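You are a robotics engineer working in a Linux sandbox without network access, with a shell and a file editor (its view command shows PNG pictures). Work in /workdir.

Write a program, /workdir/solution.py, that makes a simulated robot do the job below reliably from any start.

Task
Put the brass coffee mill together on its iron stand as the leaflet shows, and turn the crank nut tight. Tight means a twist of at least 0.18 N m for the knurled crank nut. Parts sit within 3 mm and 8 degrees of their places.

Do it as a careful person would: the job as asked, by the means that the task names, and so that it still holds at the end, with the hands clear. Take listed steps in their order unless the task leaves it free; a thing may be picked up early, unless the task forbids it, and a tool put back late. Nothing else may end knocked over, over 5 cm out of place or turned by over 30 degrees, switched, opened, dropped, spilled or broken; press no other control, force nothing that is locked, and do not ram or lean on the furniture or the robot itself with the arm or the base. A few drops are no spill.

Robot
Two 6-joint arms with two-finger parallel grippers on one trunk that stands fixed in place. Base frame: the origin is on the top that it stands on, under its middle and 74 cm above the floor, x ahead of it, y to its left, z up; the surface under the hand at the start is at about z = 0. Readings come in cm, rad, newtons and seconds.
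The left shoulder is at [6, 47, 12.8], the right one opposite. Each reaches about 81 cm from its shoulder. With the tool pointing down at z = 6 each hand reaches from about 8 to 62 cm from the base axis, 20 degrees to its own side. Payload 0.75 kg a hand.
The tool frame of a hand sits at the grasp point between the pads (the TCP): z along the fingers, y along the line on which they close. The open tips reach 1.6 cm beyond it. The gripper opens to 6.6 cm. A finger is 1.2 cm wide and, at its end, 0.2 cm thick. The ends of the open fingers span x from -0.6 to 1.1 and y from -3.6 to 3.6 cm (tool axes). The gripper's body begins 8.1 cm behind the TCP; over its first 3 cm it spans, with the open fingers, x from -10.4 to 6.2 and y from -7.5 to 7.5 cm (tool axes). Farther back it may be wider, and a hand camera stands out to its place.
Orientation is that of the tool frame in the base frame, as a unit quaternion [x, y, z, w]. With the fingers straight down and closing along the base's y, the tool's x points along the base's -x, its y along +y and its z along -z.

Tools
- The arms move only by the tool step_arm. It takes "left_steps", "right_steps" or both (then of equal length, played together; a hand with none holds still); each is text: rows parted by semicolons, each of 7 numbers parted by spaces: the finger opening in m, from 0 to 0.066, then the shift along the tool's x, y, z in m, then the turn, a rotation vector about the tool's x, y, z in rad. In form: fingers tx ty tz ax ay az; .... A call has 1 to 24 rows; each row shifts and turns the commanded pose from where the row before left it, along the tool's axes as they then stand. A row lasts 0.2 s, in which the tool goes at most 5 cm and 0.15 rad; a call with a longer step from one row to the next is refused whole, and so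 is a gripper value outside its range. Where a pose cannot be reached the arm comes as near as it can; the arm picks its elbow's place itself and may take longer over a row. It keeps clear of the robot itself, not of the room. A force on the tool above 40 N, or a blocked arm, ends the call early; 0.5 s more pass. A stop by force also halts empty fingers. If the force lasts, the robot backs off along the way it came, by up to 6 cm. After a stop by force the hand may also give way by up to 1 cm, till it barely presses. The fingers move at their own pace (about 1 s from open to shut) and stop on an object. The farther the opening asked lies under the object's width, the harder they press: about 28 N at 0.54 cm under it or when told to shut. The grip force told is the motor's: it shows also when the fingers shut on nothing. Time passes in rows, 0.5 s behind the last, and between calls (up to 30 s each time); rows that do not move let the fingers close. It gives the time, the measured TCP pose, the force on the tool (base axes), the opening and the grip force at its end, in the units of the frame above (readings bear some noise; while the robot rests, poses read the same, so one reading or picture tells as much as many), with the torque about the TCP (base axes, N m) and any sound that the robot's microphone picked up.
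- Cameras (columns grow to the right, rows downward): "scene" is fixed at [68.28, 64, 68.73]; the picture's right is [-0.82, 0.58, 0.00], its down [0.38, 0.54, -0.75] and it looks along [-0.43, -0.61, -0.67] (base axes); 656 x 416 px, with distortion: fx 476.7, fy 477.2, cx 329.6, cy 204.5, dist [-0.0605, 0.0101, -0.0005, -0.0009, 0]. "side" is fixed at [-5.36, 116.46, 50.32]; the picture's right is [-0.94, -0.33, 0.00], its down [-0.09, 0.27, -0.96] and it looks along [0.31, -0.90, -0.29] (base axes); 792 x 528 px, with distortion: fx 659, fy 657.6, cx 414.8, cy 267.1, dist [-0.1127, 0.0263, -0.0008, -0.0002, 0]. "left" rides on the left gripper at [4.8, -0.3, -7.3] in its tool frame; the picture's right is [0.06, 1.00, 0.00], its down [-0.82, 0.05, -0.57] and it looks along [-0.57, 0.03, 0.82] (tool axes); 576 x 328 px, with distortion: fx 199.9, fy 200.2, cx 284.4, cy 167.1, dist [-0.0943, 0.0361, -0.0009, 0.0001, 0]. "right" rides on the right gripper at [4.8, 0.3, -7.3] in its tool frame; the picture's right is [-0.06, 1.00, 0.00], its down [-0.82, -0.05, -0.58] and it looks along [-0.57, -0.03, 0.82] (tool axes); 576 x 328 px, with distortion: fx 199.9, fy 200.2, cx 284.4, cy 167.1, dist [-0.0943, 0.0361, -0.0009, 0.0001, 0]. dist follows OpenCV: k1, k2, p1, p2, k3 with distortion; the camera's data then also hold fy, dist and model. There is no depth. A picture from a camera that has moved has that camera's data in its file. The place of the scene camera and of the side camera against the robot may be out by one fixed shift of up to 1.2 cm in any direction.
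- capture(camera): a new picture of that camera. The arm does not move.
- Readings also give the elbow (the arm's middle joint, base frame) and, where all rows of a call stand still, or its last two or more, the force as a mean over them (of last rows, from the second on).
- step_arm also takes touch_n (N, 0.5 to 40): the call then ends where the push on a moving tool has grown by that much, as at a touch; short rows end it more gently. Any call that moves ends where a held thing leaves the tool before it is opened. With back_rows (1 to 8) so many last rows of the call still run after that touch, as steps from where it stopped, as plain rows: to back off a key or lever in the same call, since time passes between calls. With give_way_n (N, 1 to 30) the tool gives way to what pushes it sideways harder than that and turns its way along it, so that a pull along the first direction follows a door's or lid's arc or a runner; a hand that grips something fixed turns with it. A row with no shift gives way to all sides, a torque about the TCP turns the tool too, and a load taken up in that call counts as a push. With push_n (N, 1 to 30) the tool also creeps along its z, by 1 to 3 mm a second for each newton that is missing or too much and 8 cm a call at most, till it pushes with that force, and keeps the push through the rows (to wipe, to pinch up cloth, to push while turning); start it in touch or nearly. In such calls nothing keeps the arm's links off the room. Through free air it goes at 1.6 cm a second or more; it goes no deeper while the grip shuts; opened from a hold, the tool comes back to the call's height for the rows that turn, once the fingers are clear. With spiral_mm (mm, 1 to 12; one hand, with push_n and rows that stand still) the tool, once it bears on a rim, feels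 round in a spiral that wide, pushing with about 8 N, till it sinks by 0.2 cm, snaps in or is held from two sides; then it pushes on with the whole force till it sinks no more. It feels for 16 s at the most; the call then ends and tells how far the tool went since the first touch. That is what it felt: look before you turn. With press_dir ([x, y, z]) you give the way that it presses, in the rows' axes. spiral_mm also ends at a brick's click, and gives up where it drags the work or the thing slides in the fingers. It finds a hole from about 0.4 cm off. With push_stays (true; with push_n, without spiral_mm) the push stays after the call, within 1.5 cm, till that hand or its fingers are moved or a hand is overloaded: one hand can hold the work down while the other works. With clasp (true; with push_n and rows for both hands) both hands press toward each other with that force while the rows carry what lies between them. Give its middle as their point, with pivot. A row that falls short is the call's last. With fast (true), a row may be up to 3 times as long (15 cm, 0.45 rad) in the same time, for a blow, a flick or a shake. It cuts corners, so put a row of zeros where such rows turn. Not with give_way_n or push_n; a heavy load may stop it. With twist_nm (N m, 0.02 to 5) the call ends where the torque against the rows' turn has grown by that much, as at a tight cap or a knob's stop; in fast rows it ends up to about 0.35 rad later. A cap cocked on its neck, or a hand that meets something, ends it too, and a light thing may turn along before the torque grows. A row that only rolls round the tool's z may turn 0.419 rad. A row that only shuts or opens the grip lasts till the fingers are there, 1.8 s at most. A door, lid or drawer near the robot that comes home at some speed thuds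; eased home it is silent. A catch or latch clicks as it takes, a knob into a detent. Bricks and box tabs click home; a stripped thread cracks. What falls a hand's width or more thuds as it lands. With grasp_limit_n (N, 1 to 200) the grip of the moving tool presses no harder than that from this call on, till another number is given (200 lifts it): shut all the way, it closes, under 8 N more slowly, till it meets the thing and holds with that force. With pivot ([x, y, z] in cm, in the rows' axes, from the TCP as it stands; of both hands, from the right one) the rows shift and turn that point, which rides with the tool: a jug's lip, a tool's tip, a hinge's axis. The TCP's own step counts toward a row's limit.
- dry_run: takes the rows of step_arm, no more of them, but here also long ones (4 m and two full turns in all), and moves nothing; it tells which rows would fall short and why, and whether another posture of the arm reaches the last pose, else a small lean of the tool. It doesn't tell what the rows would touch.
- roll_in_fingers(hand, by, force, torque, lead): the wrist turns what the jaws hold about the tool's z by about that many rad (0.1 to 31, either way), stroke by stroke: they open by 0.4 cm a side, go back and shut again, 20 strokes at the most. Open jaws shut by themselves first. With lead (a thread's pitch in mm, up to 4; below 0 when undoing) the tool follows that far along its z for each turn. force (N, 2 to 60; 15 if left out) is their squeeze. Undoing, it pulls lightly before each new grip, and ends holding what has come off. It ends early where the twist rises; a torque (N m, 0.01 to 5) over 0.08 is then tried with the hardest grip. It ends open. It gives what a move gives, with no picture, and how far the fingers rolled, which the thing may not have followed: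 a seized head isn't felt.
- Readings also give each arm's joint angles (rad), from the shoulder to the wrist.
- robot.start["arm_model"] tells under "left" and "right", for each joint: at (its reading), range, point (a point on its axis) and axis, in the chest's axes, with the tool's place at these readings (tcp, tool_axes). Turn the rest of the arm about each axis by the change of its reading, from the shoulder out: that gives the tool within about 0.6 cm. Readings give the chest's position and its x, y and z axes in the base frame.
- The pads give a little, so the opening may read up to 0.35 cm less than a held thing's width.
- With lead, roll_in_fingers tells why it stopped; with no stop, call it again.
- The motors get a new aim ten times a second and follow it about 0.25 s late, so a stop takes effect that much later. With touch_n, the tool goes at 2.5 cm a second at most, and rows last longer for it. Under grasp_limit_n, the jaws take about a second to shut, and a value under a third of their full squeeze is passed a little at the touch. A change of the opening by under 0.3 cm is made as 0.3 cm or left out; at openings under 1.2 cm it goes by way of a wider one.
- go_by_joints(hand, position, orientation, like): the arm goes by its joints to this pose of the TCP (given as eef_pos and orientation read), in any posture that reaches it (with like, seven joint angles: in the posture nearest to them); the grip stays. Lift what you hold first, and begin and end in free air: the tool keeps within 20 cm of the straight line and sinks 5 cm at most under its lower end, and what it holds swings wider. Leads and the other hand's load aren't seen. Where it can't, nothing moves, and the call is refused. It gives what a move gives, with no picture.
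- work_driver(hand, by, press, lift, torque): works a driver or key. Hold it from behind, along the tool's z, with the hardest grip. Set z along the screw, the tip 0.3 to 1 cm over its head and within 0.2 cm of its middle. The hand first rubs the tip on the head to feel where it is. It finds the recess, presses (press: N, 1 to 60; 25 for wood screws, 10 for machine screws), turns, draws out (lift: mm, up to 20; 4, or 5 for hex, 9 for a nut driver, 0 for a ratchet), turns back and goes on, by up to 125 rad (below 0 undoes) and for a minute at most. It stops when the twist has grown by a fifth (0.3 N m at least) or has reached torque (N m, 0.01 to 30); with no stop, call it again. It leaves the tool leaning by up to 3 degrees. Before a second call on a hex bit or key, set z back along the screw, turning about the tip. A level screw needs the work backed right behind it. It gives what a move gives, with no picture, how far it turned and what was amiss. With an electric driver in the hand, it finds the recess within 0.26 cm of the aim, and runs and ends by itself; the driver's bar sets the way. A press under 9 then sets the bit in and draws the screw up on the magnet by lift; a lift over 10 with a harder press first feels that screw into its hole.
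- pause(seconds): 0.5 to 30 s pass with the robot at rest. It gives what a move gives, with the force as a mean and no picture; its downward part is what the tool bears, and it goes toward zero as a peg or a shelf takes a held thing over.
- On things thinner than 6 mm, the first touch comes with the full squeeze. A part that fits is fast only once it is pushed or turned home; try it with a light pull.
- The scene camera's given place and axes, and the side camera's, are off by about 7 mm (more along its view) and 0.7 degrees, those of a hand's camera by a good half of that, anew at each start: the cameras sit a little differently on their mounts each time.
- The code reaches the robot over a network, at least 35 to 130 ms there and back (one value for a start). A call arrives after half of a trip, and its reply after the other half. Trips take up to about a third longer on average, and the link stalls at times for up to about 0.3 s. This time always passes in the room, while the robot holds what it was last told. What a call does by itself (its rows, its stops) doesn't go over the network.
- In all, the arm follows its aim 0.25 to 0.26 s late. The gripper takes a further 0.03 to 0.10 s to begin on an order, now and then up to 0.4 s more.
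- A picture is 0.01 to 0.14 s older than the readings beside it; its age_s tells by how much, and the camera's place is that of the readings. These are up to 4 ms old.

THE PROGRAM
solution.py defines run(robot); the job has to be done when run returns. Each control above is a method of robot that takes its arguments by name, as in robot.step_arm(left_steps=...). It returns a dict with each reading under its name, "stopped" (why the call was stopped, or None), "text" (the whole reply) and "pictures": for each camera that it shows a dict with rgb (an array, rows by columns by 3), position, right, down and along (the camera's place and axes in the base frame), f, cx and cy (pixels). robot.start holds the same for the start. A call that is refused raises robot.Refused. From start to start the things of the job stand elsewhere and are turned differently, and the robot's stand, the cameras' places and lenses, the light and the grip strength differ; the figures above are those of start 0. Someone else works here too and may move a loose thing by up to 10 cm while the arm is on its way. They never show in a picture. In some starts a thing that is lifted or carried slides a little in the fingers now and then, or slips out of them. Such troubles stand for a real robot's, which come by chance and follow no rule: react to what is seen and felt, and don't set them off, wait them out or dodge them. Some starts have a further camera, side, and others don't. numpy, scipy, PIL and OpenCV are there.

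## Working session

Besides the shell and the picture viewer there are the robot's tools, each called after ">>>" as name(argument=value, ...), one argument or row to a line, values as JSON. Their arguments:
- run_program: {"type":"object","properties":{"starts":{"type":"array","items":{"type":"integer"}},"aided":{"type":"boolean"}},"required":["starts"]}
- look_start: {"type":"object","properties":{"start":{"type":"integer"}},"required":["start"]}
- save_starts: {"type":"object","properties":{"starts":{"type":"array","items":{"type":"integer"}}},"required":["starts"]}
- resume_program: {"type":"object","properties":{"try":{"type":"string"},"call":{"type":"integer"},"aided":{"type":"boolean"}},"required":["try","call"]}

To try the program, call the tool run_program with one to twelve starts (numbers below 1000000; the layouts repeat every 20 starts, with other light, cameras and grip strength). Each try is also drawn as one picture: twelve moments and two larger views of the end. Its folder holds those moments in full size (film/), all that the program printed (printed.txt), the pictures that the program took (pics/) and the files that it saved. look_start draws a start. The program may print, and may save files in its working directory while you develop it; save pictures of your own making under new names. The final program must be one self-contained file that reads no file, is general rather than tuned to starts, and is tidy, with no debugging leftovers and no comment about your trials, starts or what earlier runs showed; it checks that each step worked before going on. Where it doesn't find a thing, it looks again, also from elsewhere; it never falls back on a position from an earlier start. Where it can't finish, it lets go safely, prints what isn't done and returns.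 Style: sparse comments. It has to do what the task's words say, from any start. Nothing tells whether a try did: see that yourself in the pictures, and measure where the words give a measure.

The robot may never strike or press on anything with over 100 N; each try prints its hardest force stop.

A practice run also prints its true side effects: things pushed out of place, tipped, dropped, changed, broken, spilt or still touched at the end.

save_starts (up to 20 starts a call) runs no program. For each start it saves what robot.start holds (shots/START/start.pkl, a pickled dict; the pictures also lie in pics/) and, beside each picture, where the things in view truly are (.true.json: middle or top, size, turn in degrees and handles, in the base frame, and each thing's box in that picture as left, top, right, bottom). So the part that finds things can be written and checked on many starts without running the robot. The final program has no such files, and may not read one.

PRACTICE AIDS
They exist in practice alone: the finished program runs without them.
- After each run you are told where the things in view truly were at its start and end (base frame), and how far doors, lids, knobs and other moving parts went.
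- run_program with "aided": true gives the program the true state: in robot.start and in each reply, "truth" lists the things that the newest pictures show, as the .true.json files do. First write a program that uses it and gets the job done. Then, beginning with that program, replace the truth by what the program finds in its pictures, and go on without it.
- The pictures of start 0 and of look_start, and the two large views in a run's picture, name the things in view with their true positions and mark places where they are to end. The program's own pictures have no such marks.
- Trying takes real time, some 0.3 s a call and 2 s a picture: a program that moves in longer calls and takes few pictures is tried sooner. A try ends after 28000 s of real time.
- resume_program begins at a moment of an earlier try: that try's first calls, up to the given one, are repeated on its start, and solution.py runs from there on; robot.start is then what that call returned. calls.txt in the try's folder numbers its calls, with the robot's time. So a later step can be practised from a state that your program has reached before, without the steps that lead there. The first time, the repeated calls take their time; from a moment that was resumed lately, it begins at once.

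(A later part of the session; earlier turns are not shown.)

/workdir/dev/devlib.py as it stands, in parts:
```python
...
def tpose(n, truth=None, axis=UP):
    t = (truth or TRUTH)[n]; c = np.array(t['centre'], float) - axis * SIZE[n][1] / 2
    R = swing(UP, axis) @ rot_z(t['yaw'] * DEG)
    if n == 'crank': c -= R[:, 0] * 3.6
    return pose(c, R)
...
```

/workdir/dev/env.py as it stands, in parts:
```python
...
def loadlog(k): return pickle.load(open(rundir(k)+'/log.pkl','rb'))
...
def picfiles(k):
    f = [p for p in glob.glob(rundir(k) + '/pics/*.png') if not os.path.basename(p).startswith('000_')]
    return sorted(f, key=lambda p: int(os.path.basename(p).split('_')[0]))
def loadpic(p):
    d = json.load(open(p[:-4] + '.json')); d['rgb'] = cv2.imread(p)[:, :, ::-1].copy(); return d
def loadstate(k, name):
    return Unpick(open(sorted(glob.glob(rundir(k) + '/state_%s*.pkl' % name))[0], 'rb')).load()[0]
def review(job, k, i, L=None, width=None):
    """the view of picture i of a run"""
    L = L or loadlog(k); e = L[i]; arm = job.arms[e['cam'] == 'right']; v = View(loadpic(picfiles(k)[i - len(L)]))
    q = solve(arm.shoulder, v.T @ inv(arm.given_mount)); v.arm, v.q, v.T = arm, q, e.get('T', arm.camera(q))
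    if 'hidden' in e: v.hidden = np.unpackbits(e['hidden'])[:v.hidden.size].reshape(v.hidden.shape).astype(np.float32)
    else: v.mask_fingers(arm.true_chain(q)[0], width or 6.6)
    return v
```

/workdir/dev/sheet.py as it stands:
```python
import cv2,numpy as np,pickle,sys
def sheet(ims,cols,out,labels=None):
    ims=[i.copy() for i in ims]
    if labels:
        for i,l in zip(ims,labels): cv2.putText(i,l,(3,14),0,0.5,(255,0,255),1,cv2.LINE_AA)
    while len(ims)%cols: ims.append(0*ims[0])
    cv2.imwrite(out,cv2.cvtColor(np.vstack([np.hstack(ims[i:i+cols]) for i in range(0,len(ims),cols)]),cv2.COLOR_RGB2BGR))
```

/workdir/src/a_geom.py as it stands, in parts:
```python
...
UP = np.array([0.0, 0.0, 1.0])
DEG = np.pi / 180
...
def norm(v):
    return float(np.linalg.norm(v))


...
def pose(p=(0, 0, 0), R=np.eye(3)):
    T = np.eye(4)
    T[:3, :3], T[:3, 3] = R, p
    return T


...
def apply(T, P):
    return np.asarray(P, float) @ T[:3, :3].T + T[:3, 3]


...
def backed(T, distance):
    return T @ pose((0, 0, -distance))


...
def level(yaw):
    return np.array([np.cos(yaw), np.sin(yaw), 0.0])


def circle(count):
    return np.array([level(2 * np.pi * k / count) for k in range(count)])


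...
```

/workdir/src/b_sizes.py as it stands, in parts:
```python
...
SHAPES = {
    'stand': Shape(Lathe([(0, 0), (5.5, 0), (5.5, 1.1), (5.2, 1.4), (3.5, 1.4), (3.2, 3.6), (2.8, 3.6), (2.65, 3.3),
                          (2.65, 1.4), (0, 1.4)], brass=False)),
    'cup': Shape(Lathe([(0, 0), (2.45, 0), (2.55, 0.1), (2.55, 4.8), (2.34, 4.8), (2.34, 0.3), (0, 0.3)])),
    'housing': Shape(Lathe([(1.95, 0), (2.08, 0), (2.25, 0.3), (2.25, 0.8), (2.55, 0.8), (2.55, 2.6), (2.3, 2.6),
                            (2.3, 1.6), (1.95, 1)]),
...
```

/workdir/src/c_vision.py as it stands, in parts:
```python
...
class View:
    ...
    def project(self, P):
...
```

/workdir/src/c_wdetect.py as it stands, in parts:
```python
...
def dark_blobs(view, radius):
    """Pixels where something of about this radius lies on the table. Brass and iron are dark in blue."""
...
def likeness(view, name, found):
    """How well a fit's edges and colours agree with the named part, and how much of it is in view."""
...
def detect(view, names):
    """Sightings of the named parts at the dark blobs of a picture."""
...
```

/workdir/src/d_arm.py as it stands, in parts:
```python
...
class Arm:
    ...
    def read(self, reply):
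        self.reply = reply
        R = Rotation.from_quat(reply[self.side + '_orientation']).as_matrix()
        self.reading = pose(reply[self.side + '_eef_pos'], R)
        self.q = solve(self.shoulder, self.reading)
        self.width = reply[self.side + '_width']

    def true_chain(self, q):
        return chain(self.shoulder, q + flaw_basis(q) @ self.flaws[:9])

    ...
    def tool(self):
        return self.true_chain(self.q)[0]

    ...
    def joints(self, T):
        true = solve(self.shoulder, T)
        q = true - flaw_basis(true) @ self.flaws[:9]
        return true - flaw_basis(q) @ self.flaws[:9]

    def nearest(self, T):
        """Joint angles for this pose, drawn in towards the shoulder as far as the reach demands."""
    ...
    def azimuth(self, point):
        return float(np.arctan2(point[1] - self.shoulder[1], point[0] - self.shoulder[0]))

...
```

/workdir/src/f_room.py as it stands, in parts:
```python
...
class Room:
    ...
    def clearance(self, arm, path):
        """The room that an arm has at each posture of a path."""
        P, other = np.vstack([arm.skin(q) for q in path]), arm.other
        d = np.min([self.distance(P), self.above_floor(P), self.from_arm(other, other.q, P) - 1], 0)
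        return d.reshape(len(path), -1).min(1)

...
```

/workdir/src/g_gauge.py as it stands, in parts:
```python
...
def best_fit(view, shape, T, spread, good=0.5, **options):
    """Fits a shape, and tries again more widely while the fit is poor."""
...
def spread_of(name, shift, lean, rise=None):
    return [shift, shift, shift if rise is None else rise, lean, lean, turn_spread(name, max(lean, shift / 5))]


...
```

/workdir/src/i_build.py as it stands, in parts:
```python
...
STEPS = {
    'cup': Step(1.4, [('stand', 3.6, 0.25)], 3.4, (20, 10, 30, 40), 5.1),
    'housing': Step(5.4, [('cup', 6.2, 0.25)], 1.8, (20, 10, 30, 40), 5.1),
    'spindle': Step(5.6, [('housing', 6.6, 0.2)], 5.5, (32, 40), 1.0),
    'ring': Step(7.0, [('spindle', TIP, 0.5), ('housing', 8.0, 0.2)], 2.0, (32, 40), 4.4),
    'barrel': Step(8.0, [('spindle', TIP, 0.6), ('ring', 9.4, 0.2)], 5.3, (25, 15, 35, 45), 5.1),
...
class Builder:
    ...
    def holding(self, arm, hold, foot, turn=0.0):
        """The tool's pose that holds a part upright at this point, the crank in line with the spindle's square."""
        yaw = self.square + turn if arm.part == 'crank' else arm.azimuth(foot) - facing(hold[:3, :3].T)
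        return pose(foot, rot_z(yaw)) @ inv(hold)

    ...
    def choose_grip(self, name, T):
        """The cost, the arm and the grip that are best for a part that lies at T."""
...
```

```bash
cd /workdir && cat > dev/t20.py <<'EOF'
exec(open('/workdir/dev/env.py').read())
for k, st in (('032_start2', 'nut_576'), ('032_start8', 'nut_560'), ('032_start7', 'nut_563')):
    job = loadstate(k, st); room = job.room; b = job.builder
    arm = room.arms[1]
    print(k, 'part', arm.part, 'tool', arm.tool[:3, 3], 'q', arm.q, 'other', arm.other.tool[:3, 3], 'board', room.board[:3, 3], 'stack', list(room.stack), 'crank yaw', np.arctan2(room.stack['crank'][1, 0], room.stack['crank'][0, 0]) / DEG)
    if arm.part:
        hover = apply(room.stand, STEPS['nut'].hover * UP)
        T = b.holding(arm, arm.hold, hover - 4 * level(arm.azimuth(hover)))
    else:
        spot = room.map.spots['nut']; cost, arm, grip = b.choose_grip('nut', spot.T); T = backed(spot.T @ grip, 6); arm.opening = 4.6
    goal = arm.joints(T)
    print(' goal', T[:3, 3], goal, 'clear', room.clearance(arm, [arm.q, goal]))
    for name, q in (('start', arm.q), ('goal', goal)):
      for lift, pull in itertools.product((4, 9, 15, 22), (0, 12)):
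        U, inward = arm.true_chain(q)[0], -level(q[0])
        shares = np.linspace(0, 1, int(np.hypot(lift, pull) / 2.2) + 2)[1:]
        path = [arm.nearest(pose(s * lift * UP + s * s * pull * inward) @ U) for s in shares]
        print('  ', name, lift, pull, room.clearance(arm, path).round(1), arm.true_chain(path[-1])[0][:3, 3])
EOF
python dev/t20.py
```

```text
032_start2 part nut tool [47.93 -6.33  6.28] q [ 0.68  0.9   0.71  0.27  1.51 -1.11] other [20.11 35.93 26.17] board [37.5 -8.   0. ] stack ['stand', 'cup', 'housing', 'spindle', 'ring', 'barrel', 'bearing', 'cover', 'crank'] crank yaw -0.12263811873473594
 goal [ 32.33 -11.39  24.96] [0.91 0.08 1.44 0.06 1.34 0.03] clear [0.52 3.37]
   start 4 0 [ 0.2 -0.3] [47.22 -7.02 10.28]
   start 4 12 [-0.1 -0.3 -0.7 -0.3  0.3  1.3] [ 38.63 -13.9   10.28]
   start 9 0 [-0.2  0.  -0.8 -0.5 -0.4] [46.14 -8.07 15.28]
   start 9 12 [-0.  -0.3 -0.6 -0.5  0.1  0.8  1.7] [ 38.63 -13.9   15.28]
   start 15 0 [ 0.2 -0.3  0.1 -0.4 -0.4  0.   0.3] [ 43.99 -10.16  21.28]
   start 15 12 [-0.1 -0.  -0.7 -0.6 -0.7 -0.9  0.2  1.3  2.9] [ 38.63 -13.9   21.28]
   start 22 0 [ 0.2 -0.3 -0.2 -0.1 -0.5 -0.3  0.3  0.5  1.4  3.6  6. ] [ 40.76 -13.29  28.28]
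   start 22 12 [-0.1 -0.1 -0.7 -0.3 -0.2 -0.7 -0.5 -0.1  0.3  2.   4.3  6.8] [ 38.63 -13.9   28.28]
   goal 4 0 [5.  7.4] [ 32.33 -11.39  28.96]
   goal 4 12 [ 4.1  5.3  6.9  9.1 12.  15.5] [ 25.   -20.89  28.96]
   goal 9 0 [ 4.9  7.  23.5 23.5 23.5] [ 32.33 -11.39  33.96]
   goal 9 12 [ 4.5  6.   8.  23.  22.9 22.9 22.9] [ 25.   -20.89  33.96]
   goal 15 0 [ 5.2  7.6 23.5 23.5 23.5 23.5 23.3] [ 31.44 -12.59  39.96]
   goal 15 12 [ 4.8  6.5  8.7 23.1 23.  22.9 22.9 22.8 22.9] [ 25.   -20.89  39.96]
   goal 22 0 [ 5.   7.4 23.5 23.5 23.5 23.5 23.4 23.1 23.  23.  23.1] [ 25.37 -20.8   47.42]
   goal 22 12 [ 4.9  7.1 23.4 23.3 23.2 23.1 22.9 22.9 22.9 22.8 22.8 22.9] [ 25.17 -20.66  47.42]
032_start8 part nut tool [ 45.84 -11.57   6.55] q [ 0.71  0.5   1.44  0.12  0.91 -0.45] other [20.18 35.65 26.13] board [37.5 -8.5  0. ] stack ['stand', 'cup', 'housing', 'spindle', 'ring', 'barrel', 'bearing', 'cover', 'crank'] crank yaw 0.28297092011083175
 goal [ 32.45 -11.51  24.97] [ 0.96  0.06  1.47 -0.04  1.27  0.01] clear [0.64 3.32]
   start 4 0 [0.5 0.1] [ 45.84 -11.57  10.55]
   start 4 12 [0.3 0.7 0.2 0.4 1.9 5. ] [ 36.78 -19.43  10.55]
   start 9 0 [ 0.5  0.1 -0.3 -0.5 -0.4] [ 45.84 -11.57  15.55]
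   start 9 12 [0.  0.7 0.6 1.7 2.6 3.1 5.1] [ 36.78 -19.43  15.55]
   start 15 0 [ 0.5  0.1 -0.4 -0.6 -0.3  0.3  1.2] [ 45.84 -11.57  21.55]
   start 15 12 [ 0.4 -0.1  0.6  1.1  1.5  3.   3.9  5.2  7.1] [ 36.78 -19.43  21.55]
   start 22 0 [ 0.5  0.1 -0.3 -0.5 -0.3  0.4  0.8  1.6  2.8  4.2  6. ] [ 45.84 -11.57  28.55]
   start 22 12 [ 0.6  0.1  0.2  0.1  0.3  1.4  2.7  4.1  5.7  7.2  9.2 11.2] [ 36.78 -19.43  28.55]
   goal 4 0 [5.  7.4] [ 32.45 -11.51  28.97]
   goal 4 12 [ 4.   5.2  6.9  9.1 11.9 15.4] [ 25.6  -21.36  28.97]
   goal 9 0 [ 4.8  7.  23.3 23.3 23.3] [ 32.45 -11.51  33.97]
   goal 9 12 [ 4.5  6.   8.  23.1 23.1 23.2 23.4] [ 25.6  -21.36  33.97]
   goal 15 0 [ 5.1  7.6 23.3 23.3 23.3 23.3 23.2] [ 31.85 -12.31  39.97]
   goal 15 12 [ 4.8  6.5  8.7 23.1 23.1 23.1 23.2 23.2 23.4] [ 25.6  -21.36  39.97]
   goal 22 0 [ 5.   7.4 23.3 23.3 23.3 23.3 23.3 23.  22.9 22.9 23. ] [ 25.7  -20.57  47.05]
   goal 22 12 [ 4.9  7.1 23.2 23.2 23.1 23.1 23.1 23.1 23.1 23.2 23.2 23.4] [ 25.64 -21.32  46.99]
032_start7 part None tool [27.44  2.79 18.17] q [ 1.16  0.67  0.72 -0.03  1.7   0.03] other [19.95 36.05 26.31] board [37.  -7.5  0. ] stack ['stand', 'cup', 'housing', 'spindle', 'ring', 'barrel', 'bearing', 'cover', 'crank'] crank yaw 5.218029981458658
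 goal [46.2  -5.85  8.37] [ 0.62  0.81  0.87  0.5   1.44 -1.51] clear [4.74 1.33]
   start 4 0 [5.6 6.3] [26.85  1.41 22.17]
   start 4 12 [4.9 4.9 4.6 4.6 5.  6.3] [22.7  -8.23 22.17]
   start 9 0 [5.6 6.1 6.7 7.6 8.7] [25.46 -1.8  27.17]
   start 9 12 [5.4 5.7 5.9 6.2 6.8 7.8 9.6] [22.7  -8.23 27.17]
   start 15 0 [ 5.7  6.2  7.3  8.5  9.9 14.2 14.1] [23.48 -6.39 33.17]
   start 15 12 [ 5.4  5.8  6.5  7.3  8.3  9.3 14.4 14.1 14.1] [22.7  -8.23 33.17]
   start 22 0 [ 5.6  6.3  7.   8.2  9.4 14.4 14.1 14.1 14.1 14.1 14.1] [ 21.4  -11.24  40.46]
   start 22 12 [ 5.5  6.2  6.7  7.7  8.8 10.1 14.2 14.1 14.1 14.1 14.1 14.1] [ 21.4  -11.25  40.46]
   goal 4 0 [1.4 0.4] [46.2  -5.85 12.37]
   goal 4 12 [1.  0.5 1.1 1.5 1.4 2. ] [ 36.45 -12.85  12.37]
   goal 9 0 [ 1.5  0.7  0.3 -0.3 -0.3] [45.5  -6.57 17.37]
   goal 9 12 [1.1 1.3 0.6 0.8 0.4 0.2 1.5] [ 36.45 -12.85  17.37]
   goal 15 0 [ 1.3  0.3 -0.4 -0.4 -0.1  0.2  1.4] [43.41 -8.71 23.37]
   goal 15 12 [ 1.4  0.9  0.4 -0.4  0.3  0.8 -0.   0.9  3.8] [ 36.45 -12.85  23.37]
   goal 22 0 [ 1.4  0.4 -0.2 -0.4 -0.3 -0.1  0.6  2.4  4.1  5.8 20.7] [ 40.26 -11.93  30.37]
   goal 22 12 [ 1.5  0.7  0.2 -0.4 -0.3 -0.3  0.8  1.   2.1  3.9  6.  24. ] [ 36.45 -12.85  30.37]
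```

```bash
cd /workdir && cat src/a_geom.py src/g_gauge.py; cat dev/ovs.py; grep -n "barrel" runs/032_start9/printed.txt | head -12
```

```text
"""Assembles the brass coffee mill on its stand and tightens the crank nut. Lengths are in cm."""
import collections
import copy
import functools
import itertools

import cv2
import numpy as np
from scipy.spatial.transform import Rotation

rng = np.random.default_rng(0)
UP = np.array([0.0, 0.0, 1.0])
DEG = np.pi / 180


class Trouble(Exception):
    """A step did not work out."""


class Lost(Trouble):
    """A part is not where it was, or no longer in the fingers."""

    def __init__(self, name, place):
        super().__init__('the %s is not where it was' % name)
        self.name, self.place = name, place


# ---------------------------------------------------------------- geometry

def unit(v):
    return v / (np.linalg.norm(v, axis=-1, keepdims=True) + 1e-12)


def norm(v):
    return float(np.linalg.norm(v))


def wrap(a, period=2 * np.pi):
    return (a + period / 2) % period - period / 2


def rot(v):
    return cv2.Rodrigues(np.array(v, float))[0]


def rotvec(R):
    return Rotation.from_matrix(R).as_rotvec()


def rot_y(a):
    c, s = np.cos(a), np.sin(a)
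    return np.array([[c, 0, s], [0, 1, 0], [-s, 0, c]])


def rot_z(a):
    c, s = np.cos(a), np.sin(a)
    return np.array([[c, -s, 0], [s, c, 0], [0, 0, 1]])


def pose(p=(0, 0, 0), R=np.eye(3)):
    T = np.eye(4)
    T[:3, :3], T[:3, 3] = R, p
    return T


def inv(T):
    return pose(-T[:3, :3].T @ T[:3, 3], T[:3, :3].T)


def apply(T, P):
    return np.asarray(P, float) @ T[:3, :3].T + T[:3, 3]


def raised(T, dz):
    return pose((0, 0, dz)) @ T


def backed(T, distance):
    return T @ pose((0, 0, -distance))


def nudged(T, d):
    """T shifted by d[:3] and turned about its own origin by d[3:]."""
    return pose(T[:3, 3] + d[:3], rot(d[3:]) @ T[:3, :3])


def swing(a, b):
    """The shortest rotation that takes direction a to direction b."""
    k = np.cross(a, b)
    return rot(unit(k) * np.arctan2(norm(k), np.dot(a, b)))


def tilt(T):
    return float(np.arccos(np.clip(T[2, 2], -1, 1)))


def heading(T):
    R = swing(T[:3, 2], UP) @ T[:3, :3]
    return float(np.arctan2(R[1, 0], R[0, 0]))


def level(yaw):
    return np.array([np.cos(yaw), np.sin(yaw), 0.0])


def circle(count):
    return np.array([level(2 * np.pi * k / count) for k in range(count)])


def attitude(yaw, lean):
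    """Tool axes with the fingers down, leaning out towards yaw, and closing on a level line."""
    return rot_z(yaw) @ rot_y(np.pi - lean)


def facing(R):
    """The way that a tool with these axes leans out."""
    return np.arctan2(R[1, 1], R[0, 1]) - np.pi / 2


# ---------------------------------------------------------------- gauging a fit

def best_fit(view, shape, T, spread, good=0.5, **options):
    """Fits a shape, and tries again more widely while the fit is poor."""
    found = fit(view, shape, T, np.array(spread), **options)
    for wider in (1.0, 2.0, 3.0):
        if found.score < good:
            again = fit(view, shape, T, np.array(spread) * wider, **options)
            found = again if again.score > found.score + 0.02 * wider else found
    return found


def spread_of(name, shift, lean, rise=None):
    return [shift, shift, shift if rise is None else rise, lean, lean, turn_spread(name, max(lean, shift / 5))]


def about(T, point):
    """Takes a small motion about a point to the same motion about the origin of T."""
    A = np.eye(6)
    A[:3, 3:] = np.cross(np.eye(3), point - T[:3, 3])
    return A


def motion(A, B, point):
    """The small motion about a point that takes pose A to pose B."""
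    w = rotvec(B[:3, :3] @ A[:3, :3].T)
    return np.r_[B[:3, 3] - A[:3, 3] + np.cross(w, point - A[:3, 3]), w]


def tower_shape(stack):
    return Shape(*[solid.moved(T[2, 3]) for name, T in stack.items() if name != 'crank'
                   for solid in SHAPES[name].solids])


class Gauge:
    """Measures a part against the one it goes onto, with the cameras of both hands.

    One camera is sure across its view and unsure along it, so the two make up for each other."""

    def __init__(self, room, arm, name):
        self.room, self.arm, self.name = room, arm, name
        self.towers = {eye: room.stand for eye in room.arms}
        self.doubt, self.score = 0.5, 0.0

    def fits(self, eye, part, mate):
        """The tower, the mate and the part in one camera's picture."""
        view, stack, arm = eye.look(), self.room.stack, self.arm
        shift = pose(self.towers[eye][:3, 3] - self.towers[arm][:3, 3])
        hand = [] if eye is arm else [(arm.shape, shift @ arm.tool)]
        tower = best_fit(view, tower_shape(stack), self.towers[eye], spread_of('stand', self.doubt, 0.01, 0.25), 0.42,
                         others=hand + [(SHAPES[self.name], shift @ part)])
        if tower.score > 0.36:
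            self.towers[eye] = tower.T
        high = (0, 0, part[2, 3] - self.towers[arm][2, 3])
        part = pose(apply(self.towers[eye], high) - apply(self.towers[arm], high)) @ part if hand else part
        places = {name: self.towers[eye] @ T for name, T in stack.items()}
        around = [(SHAPES[name], T) for name, T in places.items() if name != mate and abs(T[2, 3] - part[2, 3]) < 9]
        own = best_fit(view, SHAPES[self.name], part, spread_of(self.name, 0.2 if hand else 0.12, 0.04), 0.42,
                       others=hand + around + [(SHAPES[mate], places[mate])], held=bool(eye.part))
        under = fit(view, SHAPES[mate], places[mate], np.array(spread_of(mate, 0.07, 0.02)),
                    others=hand + around + [(SHAPES[self.name], own.T)])
        overlay(view, [tower, under, own])  # DEV
        return view, (tower, under, own)

    def __call__(self, part, mate, height):
        """The part's pose, and the point on the mate's axis at this height over the stand's foot."""
        stack, pictures = self.room.stack, []
        for eye in (self.arm, self.arm.other):
            pictures.append(self.fits(eye, part, mate))
            if eye is self.arm and pictures[0][1][2].score > 0.4:
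                part = pictures[0][1][2].T
        scores = np.array([[found.score for found in fits] for _, fits in pictures])
        if scores[:, 0].max() < 0.36:
            raise Lost('stand', self.room.stand[:3, 3])
        self.doubt, self.score = 0.25, scores[:, 2].max()
        tower = self.towers[self.arm]
        poses, point = [tower, tower @ stack[mate], part], apply(tower, (0, 0, height))
        select = np.eye(24).reshape(4, 6, 24)
        play = (0.25, 0.03) if mate == 'spindle' and 'bearing' not in stack else (0.12, 0.015)
        droop = 4 if mate == 'crank' else 1
        priors = [(select[0], np.r_[0, 0, 0, np.cross(tower[:3, 2], UP)], [0.6] * 3 + [0.012] * 3),
                  (select[1] - select[0], np.zeros(6), spread_of(mate, play[0], play[1] * droop, 0.1)),
                  (select[2], np.zeros(6), spread_of(self.name, 0.4, 0.1)),
                  (select[3], np.zeros(6), [1.0] * 3 + [0.012] * 3)]
        seen = []
        for second, (view, fits) in enumerate(pictures):
            ray = point - view.T[:3, 3]
            noise = np.diag([0.025] * 3 + [0.006] * 3) ** 2
            noise[:3, :3] += 0.012 ** 2 * np.outer(ray, ray)
            for k, found in enumerate(fits):
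                if found.score > 0.33:
                    A = about(found.T, point)
                    W = np.linalg.inv(np.linalg.inv(A.T @ found.info @ A / 3 + 1e-4 * np.eye(6)) + noise)
                    seen.append((select[k] + second * select[3], motion(poses[k], found.T, point), W))
        x, trust = np.zeros(24), np.ones(len(seen))
        for _ in range(4):
            terms = [(J, z, np.diag(np.array(sd) ** -2.0)) for J, z, sd in priors]
            terms += [(J, z, W * t) for (J, z, W), t in zip(seen, trust)]
            x = np.linalg.solve(sum(J.T @ W @ J for J, _, W in terms), sum(J.T @ W @ z for J, z, W in terms))
            trust = [1 / (1 + (z - J @ x) @ W @ (z - J @ x) / 12) for J, z, W in seen]
        self.tower, under, part = (nudged(T, about(T, point) @ d) for T, d in zip(poses, x.reshape(4, 6)))
        target = apply(under, (0, 0, height - stack[mate][2, 3]))
        if mate != 'stand':
            now = inv(self.tower) @ under
            stack[mate] = pose([*now[:2, 3], stack[mate][2, 3]], now[:3, :3])
        if self.arm.part:
            self.arm.hold = inv(self.arm.tool) @ part
        note_gauge(self, part, mate, target, height, scores, trust)  # DEV
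        return part, target


def stack_offsets(room, views):
    """How far each outer part of the finished mill lies from its place over the stand, going by side views."""
    places = {name: pose(T[2, 3] * UP) for name, T in room.stack.items() if name not in ('spindle', 'ring', 'crank')}
    size = 3 * len(places) + 6 * len(views)
    H, g = np.eye(size) / 0.2 ** 2, np.zeros(size)
    sums = np.kron(np.tri(len(places), size // 3), np.eye(3)).reshape(-1, 3, size)
    sums[:, :, :3] = 0
    for k, view in enumerate(views):
        tower = best_fit(view, tower_shape(room.stack), room.stand, spread_of('stand', 0.5, 0.01, 0.25), 0.42)
        if tower.score < 0.36:
            raise Trouble('the mill is not seen well')
        own, fits = size - 6 * (k + 1) + np.arange(6), []
        H[own, own] = np.repeat([1.0, 0.007], 3) ** -2
        g[own[3:]] = np.cross(tower.T[:3, 2], UP) / 0.007 ** 2
        for name, total in zip(places, sums):
            T = tower.T @ places[name]
            found = fit(view, SHAPES[name], T, np.array(spread_of(name, 0.15, 0.008, 0.12)),
                        others=[(SHAPES[other], tower.T @ U) for other, U in places.items() if other != name])
            fits.append(found)  # DEV
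            if found.score > 0.33:
                J = np.vstack([total, np.zeros((3, size))])
                J[:, own] = about(T, tower.T[:3, 3])
                noise = np.diag([0.02] * 3 + [0.002] * 3) ** 2
                W = np.linalg.inv(np.linalg.inv(found.info / 3 + 1e-4 * np.eye(6)) + noise)
                H, g = H + J.T @ W @ J, g + J.T @ W @ motion(T, found.T, T[:3, 3])
        overlay(view, fits)  # DEV
    return dict(zip(places, sums @ np.linalg.solve(H, g)))


"""usage: ovs.py run cols call... : pictures with their fits; -z crops round the fits"""
exec(open('/workdir/dev/env.py').read())
a = [x for x in sys.argv[1:] if x != '-z']; k, cols = a[0], int(a[1]); L = loadlog(k); F = picfiles(k)[-len(L):]; ims, labs = [], []
for c in map(int, a[2:]):
    i = min(range(len(L)), key=lambda i: abs(L[i]['call'] - c)); e = L[i]; im = loadpic(F[i])['rgb']
    im = (255 * (im / 255.) ** 0.7).astype(np.uint8); s, o = 1, np.zeros(2)
    if '-z' in sys.argv:
        U = np.vstack([f['uv'] for f in e['fits'][-1:]] + [[[288, 164]]] * (not e['fits'] or not len(e['fits'][-1]['uv']))); o = np.clip(U.mean(0) - 80, 0, (416, 168)).astype(int); s = 3
        im = cv2.resize(im[o[1]:o[1] + 160, o[0]:o[0] + 160], None, fx=3, fy=3, interpolation=cv2.INTER_CUBIC)
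    for f, col in zip(e['fits'][::-1], [(0, 255, 0), (0, 255, 255), (80, 80, 255)]):
        for (u, v), w in zip(f['uv'], f['w']): cv2.circle(im, (int((u - o[0] + .5) * s), int((v - o[1] + .5) * s)), 0 if s == 1 else 1, col if w > 0.4 else (255, 0, 0), -1)
    ims.append(im); labs.append('%d %s %s' % (e['call'], e['cam'][0], ' '.join('%.2f' % f['score'] for f in e['fits'])))
f = min(1, 1500 / cols / ims[0].shape[1])
sheet([cv2.resize(i, None, fx=f, fy=f, interpolation=cv2.INTER_AREA) for i in ims], cols, '/workdir/pics/s.png', labs)
1:[24] map stand 0.93 e0.7, cup 0.92 e0.5, housing 0.65 e0.5, spindle 0.51 e0.8, ring 0.75 e0.5, barrel 1.14 e0.7, bearing 0.79 e0.6, cover 0.91 e0.7, crank 0.86 e0.8, nut 0.79 e0.7
63:[336] CHECKPOINT barrel t 331 cpu 65
64:[336] grip barrel left lean 35 cost 1.3 [-0.89  0.26  1.89  0.56  0.5  -0.99]
65:[338] sight barrel [-0.1   0.5   0.23] tilt 0 score 0.73 like 0.33
66:[341] sight barrel [-0.01 -0.08 -0.01] tilt 1 score 0.76 like 0.36
68:[346] held barrel 5.03 [ 0.04 -0.02  0.04] tilt 1 score 0.70 | true [41.3, 12.6, 8.1] t1 y-172
69:[349] gauge barrel spindle [-2.09  3.35  2.91] t0.4 true [-2.    3.02  2.75] t0/0 [[0, 0, 70], [63, 45, 76]] 
70:[352] gauge barrel spindle [0.25 0.06 2.01] t0.0 true [ 0.29 -0.29  1.85] t1/0 [[0, 0, 69], [63, 47, 76]] 
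72:[375] gauge barrel spindle [ 0.19 -0.24 -0.6 ] t2.4 true [ 0.3  -0.24 -0.75] t2/0 [[0, 0, 69], [63, 43, 73]] 
74:[399] gauge barrel ring [0.03 0.01 0.29] t0.4 true [0.09 0.08 0.3 ] t1/0 [[52, 0, 68], [62, 64, 56]] 
76:[406] gauge barrel ring [ 0.06 -0.07 -1.26] t0.5 true [-0.02 -0.02 -1.4 ] t1/0 [[56, 0, 65], [65, 0, 57]] 
77:[410] gauge barrel ring [ 0.11 -0.16  0.1 ] t0.7 true [0.01 0.04 0.  ] t0/0 [[62, 0, 76], [61, 0, 53]] 
```

```bash
cd /workdir && cat > dev/t21.py <<'EOF'
exec(open('/workdir/dev/env.py').read())
k='032_start9'; L=loadlog(k); F=picfiles(k)[-len(L):]
ims=[];labs=[]
for c in (338,341,346,349,375,410):
    i=min(range(len(L)), key=lambda i: abs(L[i]['call']-c)); e=L[i]; im=loadpic(F[i])['rgb']
    im=(255*(im/255.)**0.65).astype(np.uint8)
    U=e['fits'][-1]['uv']; o=np.clip(U.mean(0)-100,0,(376,128)).astype(int)
    ims.append(cv2.resize(im[o[1]:o[1]+200,o[0]:o[0]+200],None,fx=2.4,fy=2.4,interpolation=cv2.INTER_CUBIC)); labs.append(str(c))
sheet(ims,3,'/workdir/pics/s.png',labs)
EOF
python dev/t21.py; python -c "import mujoco" 2>&1 | tail -1
```

```text
(no output)
```

View /workdir/pics/s.png

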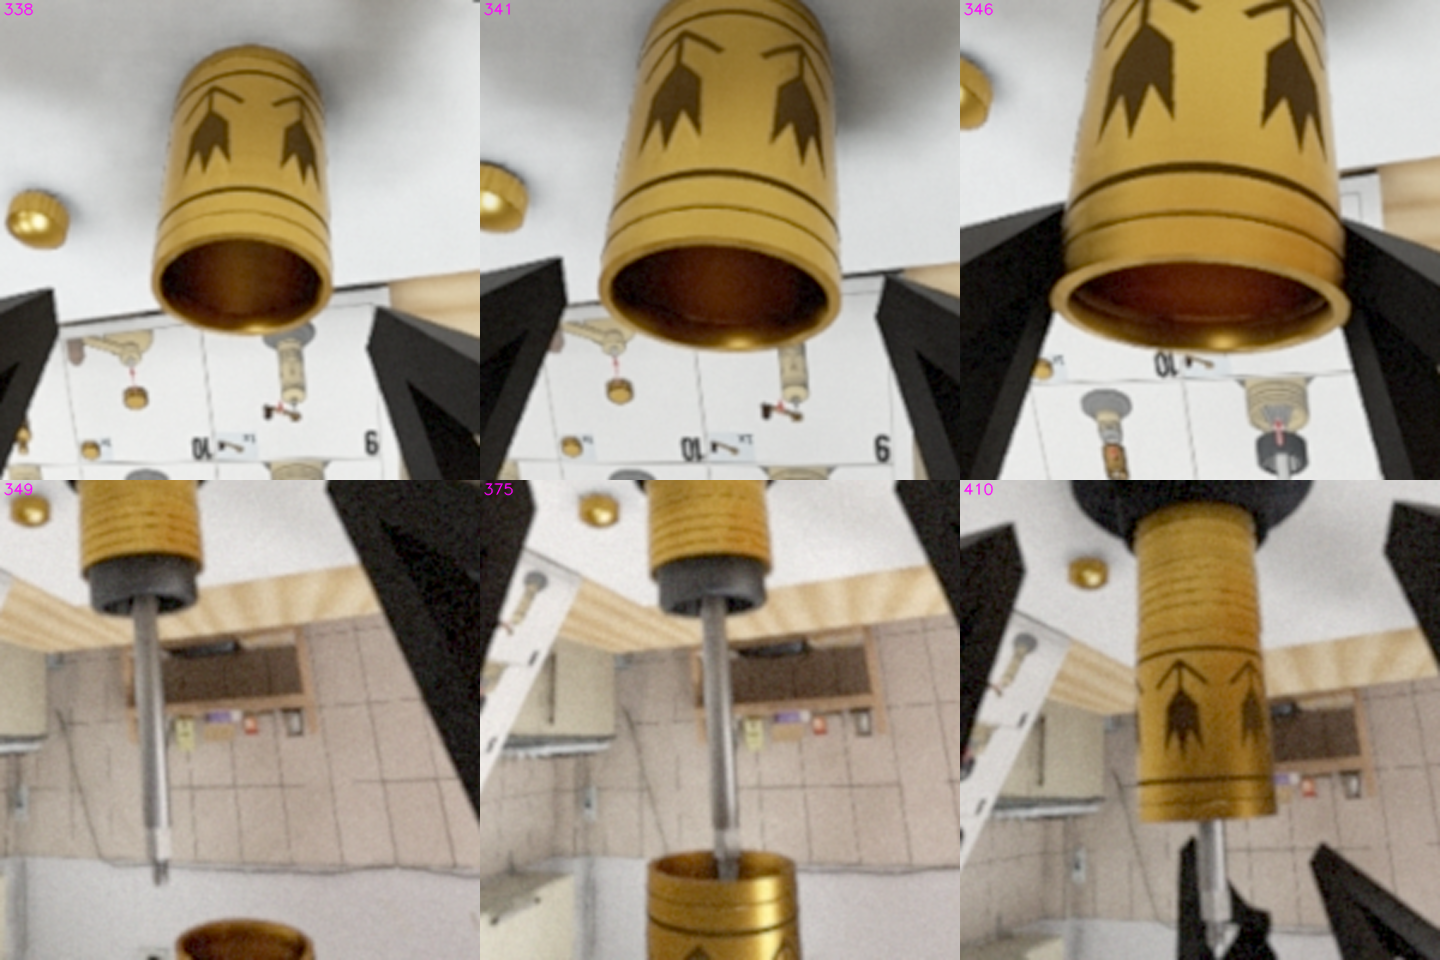

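```bash
cd /workdir && cat > dev/t22.py <<'EOF'
exec(open('/workdir/dev/env.py').read())
ims=[];labs=[]
for k,calls in (('032_start10',(513,524,526,528,530,533)),('032_start4',(772,774,776))):
  L=loadlog(k); F=picfiles(k)[-len(L):]
  for c in calls:
    i=min(range(len(L)), key=lambda i: abs(L[i]['call']-c)); e=L[i]; im=loadpic(F[i])['rgb']
    ims.append(cv2.resize(im,None,fx=0.87,fy=0.87,interpolation=cv2.INTER_AREA)); labs.append(k[-2:]+' '+str(c))
  print(k, L[i]['truth']['crank' if '10' in k else 'nut'])
sheet(ims,3,'/workdir/pics/s.png',labs)
EOF
python dev/t22.py; head -8 runs/032_start10/printed.txt | cut -c1-250; for s in 1 2 4 5 7 8 9 10; do head -1 runs/032_start$s/printed.txt | cut -c1-250; done
```

```text
032_start10 {'name': 'brass mill crank', 'centre': [23.2, -22.2, 2.2], 'size': [9.3, 2.1, 3.3], 'yaw': -23.0, 'tilt': 90, 'foot_top_z': [1.1, 3.3]}
032_start4 {'name': 'knurled crank nut', 'centre': [28.6, -13.0, 2.1], 'size': [2.6, 2.6, 1.8], 'yaw': 59.0, 'tilt': 0, 'foot_top_z': [1.2, 3.0]}
[24] map stand 0.95 e0.4, cup 0.85 e0.6, housing 0.63 e0.6, spindle 0.98 e0.5, ring 0.68 t31 e0.5, barrel 1.05 e0.6, bearing 0.95 e0.7, cover 0.59 e0.3, crank 0.91 e0.4, nut 0.41 e0.5
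[26] map cover 0.84 e0.4, nut 0.41 e0.5
[28] map nut 0.51 e0.3
[30] map nut 0.48 e0.5
[32] map nut 0.61 e0.2
[32] CHECKPOINT cup t 80 cpu 69
[32] grip cup left lean 20 cost 0.0 [-1.24  0.21  1.95  0.12  0.7  -0.33]
[35] sight cup [ 0.9   0.18 -0.08] tilt 2 score 0.56 like 0.16
[24] map stand 0.93 e0.3, cup 0.96 e0.3, housing 0.99 e0.4, spindle 0.66 e0.4, ring 1.03 t20 e0.2, barrel 1.04 e0.5, bearing 1.01 e0.6, cover 0.88 e0.3, crank 0.89 e0.4, nut 0.63 e0.3
[24] map stand 0.92 e0.7, cup 1.17 e0.6, housing 0.96 e0.6, spindle 0.84 e0.9, ring 0.83 t29 e0.6, barrel 1.14 e0.7, bearing 0.89 t25 e0.5, cover 0.84 e0.7, crank 0.88 e0.9, nut 0.77 e0.8
[24] map stand 0.86 e0.3, cup 0.80 e0.4, housing 0.69 e0.4, spindle 0.35 e0.6, ring 0.61 e0.3, barrel 0.93 e0.4, bearing 0.48 t9 e0.4, cover 0.96 e0.6, crank 0.68 e0.4, nut 0.37 e0.3
[24] map stand 0.95 e0.3, cup 0.91 e0.3, housing 0.59 e0.1, spindle 0.67 e0.4, ring 0.93 e0.1, barrel 0.92 e0.3, bearing 0.70 e0.3, cover 0.84 e0.4, crank 0.93 e0.3, nut 0.78 e0.3
[24] map stand 1.06 e0.4, cup 0.95 e0.6, housing 1.02 e0.4, spindle 0.87 e0.6, ring 1.00 e0.3, barrel 1.17 e0.6, bearing 0.82 e0.7, cover 0.83 e0.4, crank 0.81 e0.5, nut 0.93 e0.5
[24] map stand 0.89 e0.9, cup 1.13 e1.1, housing 0.85 e1.2, spindle 0.61 e0.9, ring 0.96 e0.7, barrel 1.06 e1.3, bearing 0.85 t32 e1.4, cover 0.83 e0.5, crank 0.70 e0.8, nut 0.64 e1.0
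[24] map stand 0.93 e0.7, cup 0.92 e0.5, housing 0.65 e0.5, spindle 0.51 e0.8, ring 0.75 e0.5, barrel 1.14 e0.7, bearing 0.79 e0.6, cover 0.91 e0.7, crank 0.86 e0.8, nut 0.79 e0.7
[24] map stand 0.95 e0.4, cup 0.85 e0.6, housing 0.63 e0.6, spindle 0.98 e0.5, ring 0.68 t31 e0.5, barrel 1.05 e0.6, bearing 0.95 e0.7, cover 0.59 e0.3, crank 0.91 e0.4, nut 0.41 e0.5
```

View /workdir/pics/s.png

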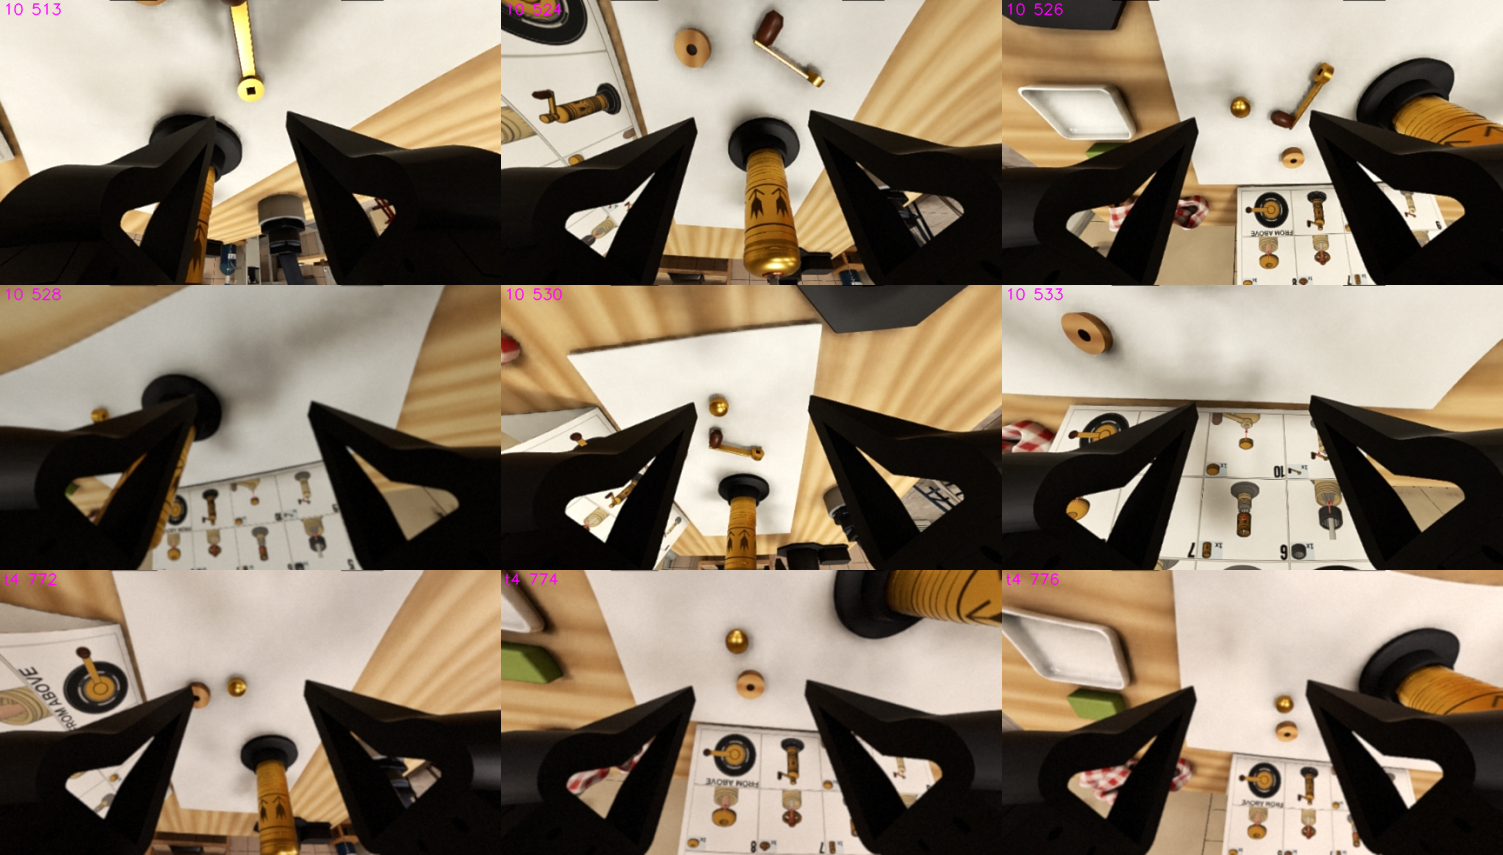

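```bash
cd /workdir && cat > dev/t23.py <<'EOF'
exec(open('/workdir/dev/env.py').read())
k='032_start4'; L=loadlog(k); job=loadstate(k,'nut_770'); job.arms=job.room.arms
ims=[];labs=[]
for c in range(772,790,2):
    i=min(range(len(L)), key=lambda i: abs(L[i]['call']-c)); v=review(job,k,i,L); t=L[i]['truth']['nut']
    T=tpose('nut',L[i]['truth']); uv=v.project(T[:3,3]+0.9*UP)
    B=dark_blobs(v,1.3); d=np.linalg.norm(B-uv,axis=1) if len(B) else [99]
    f=best_fit(v,SHAPES['nut'],T,spread_of('nut',0.4,0.03),0.9)
    print(c,'far %.0f'%norm(v.T[:3,3]-T[:3,3]),'blob off %.1f'%min(d),'fit %.2f like %.2f'%(f.score,likeness(v,'nut',f)), f.T[:3,3]-T[:3,3],[(s.name,'%.2f'%s.likeness, s.T[:3,3].round(1)) for s in detect(v,['nut'])])
    im=(255*(v.img/255.)**0.8).astype(np.uint8); o=np.clip(uv-25,0,(526,278)).astype(int); s=6
    im=cv2.resize(im[o[1]:o[1]+50,o[0]:o[0]+50],None,fx=s,fy=s,interpolation=cv2.INTER_CUBIC)
    if hasattr(f,'uv'):
      for (a,b),w in zip(f.uv,f.w): cv2.circle(im,(int((a-o[0]+.5)*s),int((b-o[1]+.5)*s)),2,(0,255,0) if w>.4 else (255,0,0),-1)
    ims.append(im); labs.append('%d %.2f'%(c,f.score))
sheet(ims,5,'/workdir/pics/s.png',labs)
EOF
python dev/t23.py
```

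```text
772 far 25 blob off 3.6 fit 0.77 like 0.37 [-0.29 -0.09 -0.55] [('nut', '0.37', array([ 28.3, -13. ,   0.4])), ('nut', '0.06', array([ 33.1, -11.8,   2.3]))]
774 far 22 blob off 2.4 fit 0.79 like 0.39 [ 0.02 -0.45 -0.36] [('nut', '0.40', array([ 28.7, -13.5,   0.7]))]
776 far 26 blob off 4.0 fit 0.80 like 0.40 [ 0.18 -0.25 -0.35] [('nut', '0.39', array([ 29. , -13.2,   0.6]))]
778 far 43 blob off 34.8 fit 0.00 like 0.00 [0. 0. 0.] []
780 far 23 blob off 6.2 fit 0.79 like 0.39 [-1.54  0.2  -2.61] [('nut', '0.23', array([ 27.9, -13.2,   0.2]))]
782 far 53 blob off 42.3 fit 0.31 like 0.00 [-0.09 -0.24  0.49] []
784 far 35 blob off 4.0 fit 0.82 like 0.42 [ 0.26 -0.1  -0.28] [('nut', '0.43', array([ 29.1, -13. ,   0.7])), ('nut', '0.09', array([ 32.4, -12.7,   2. ])), ('nut', '0.16', array([ 33.3, -12.4,   1.1])), ('nut', '0.07', array([ 33.6, -11.1,   1. ]))]
786 far 35 blob off 1.4 fit 0.81 like 0.41 [ 0.19 -0.38 -0.31] [('nut', '0.43', array([ 29.4, -13.3,   0.1])), ('nut', '0.11', array([ 33.1, -10.9,   0.6]))]
788 far 33 blob off 5.7 fit 0.75 like 0.35 [-0.33  0.01 -0.24] [('nut', '0.08', array([ 62. , -39.9,   0.3])), ('nut', '0.35', array([ 28.3, -13. ,   1. ]))]
```

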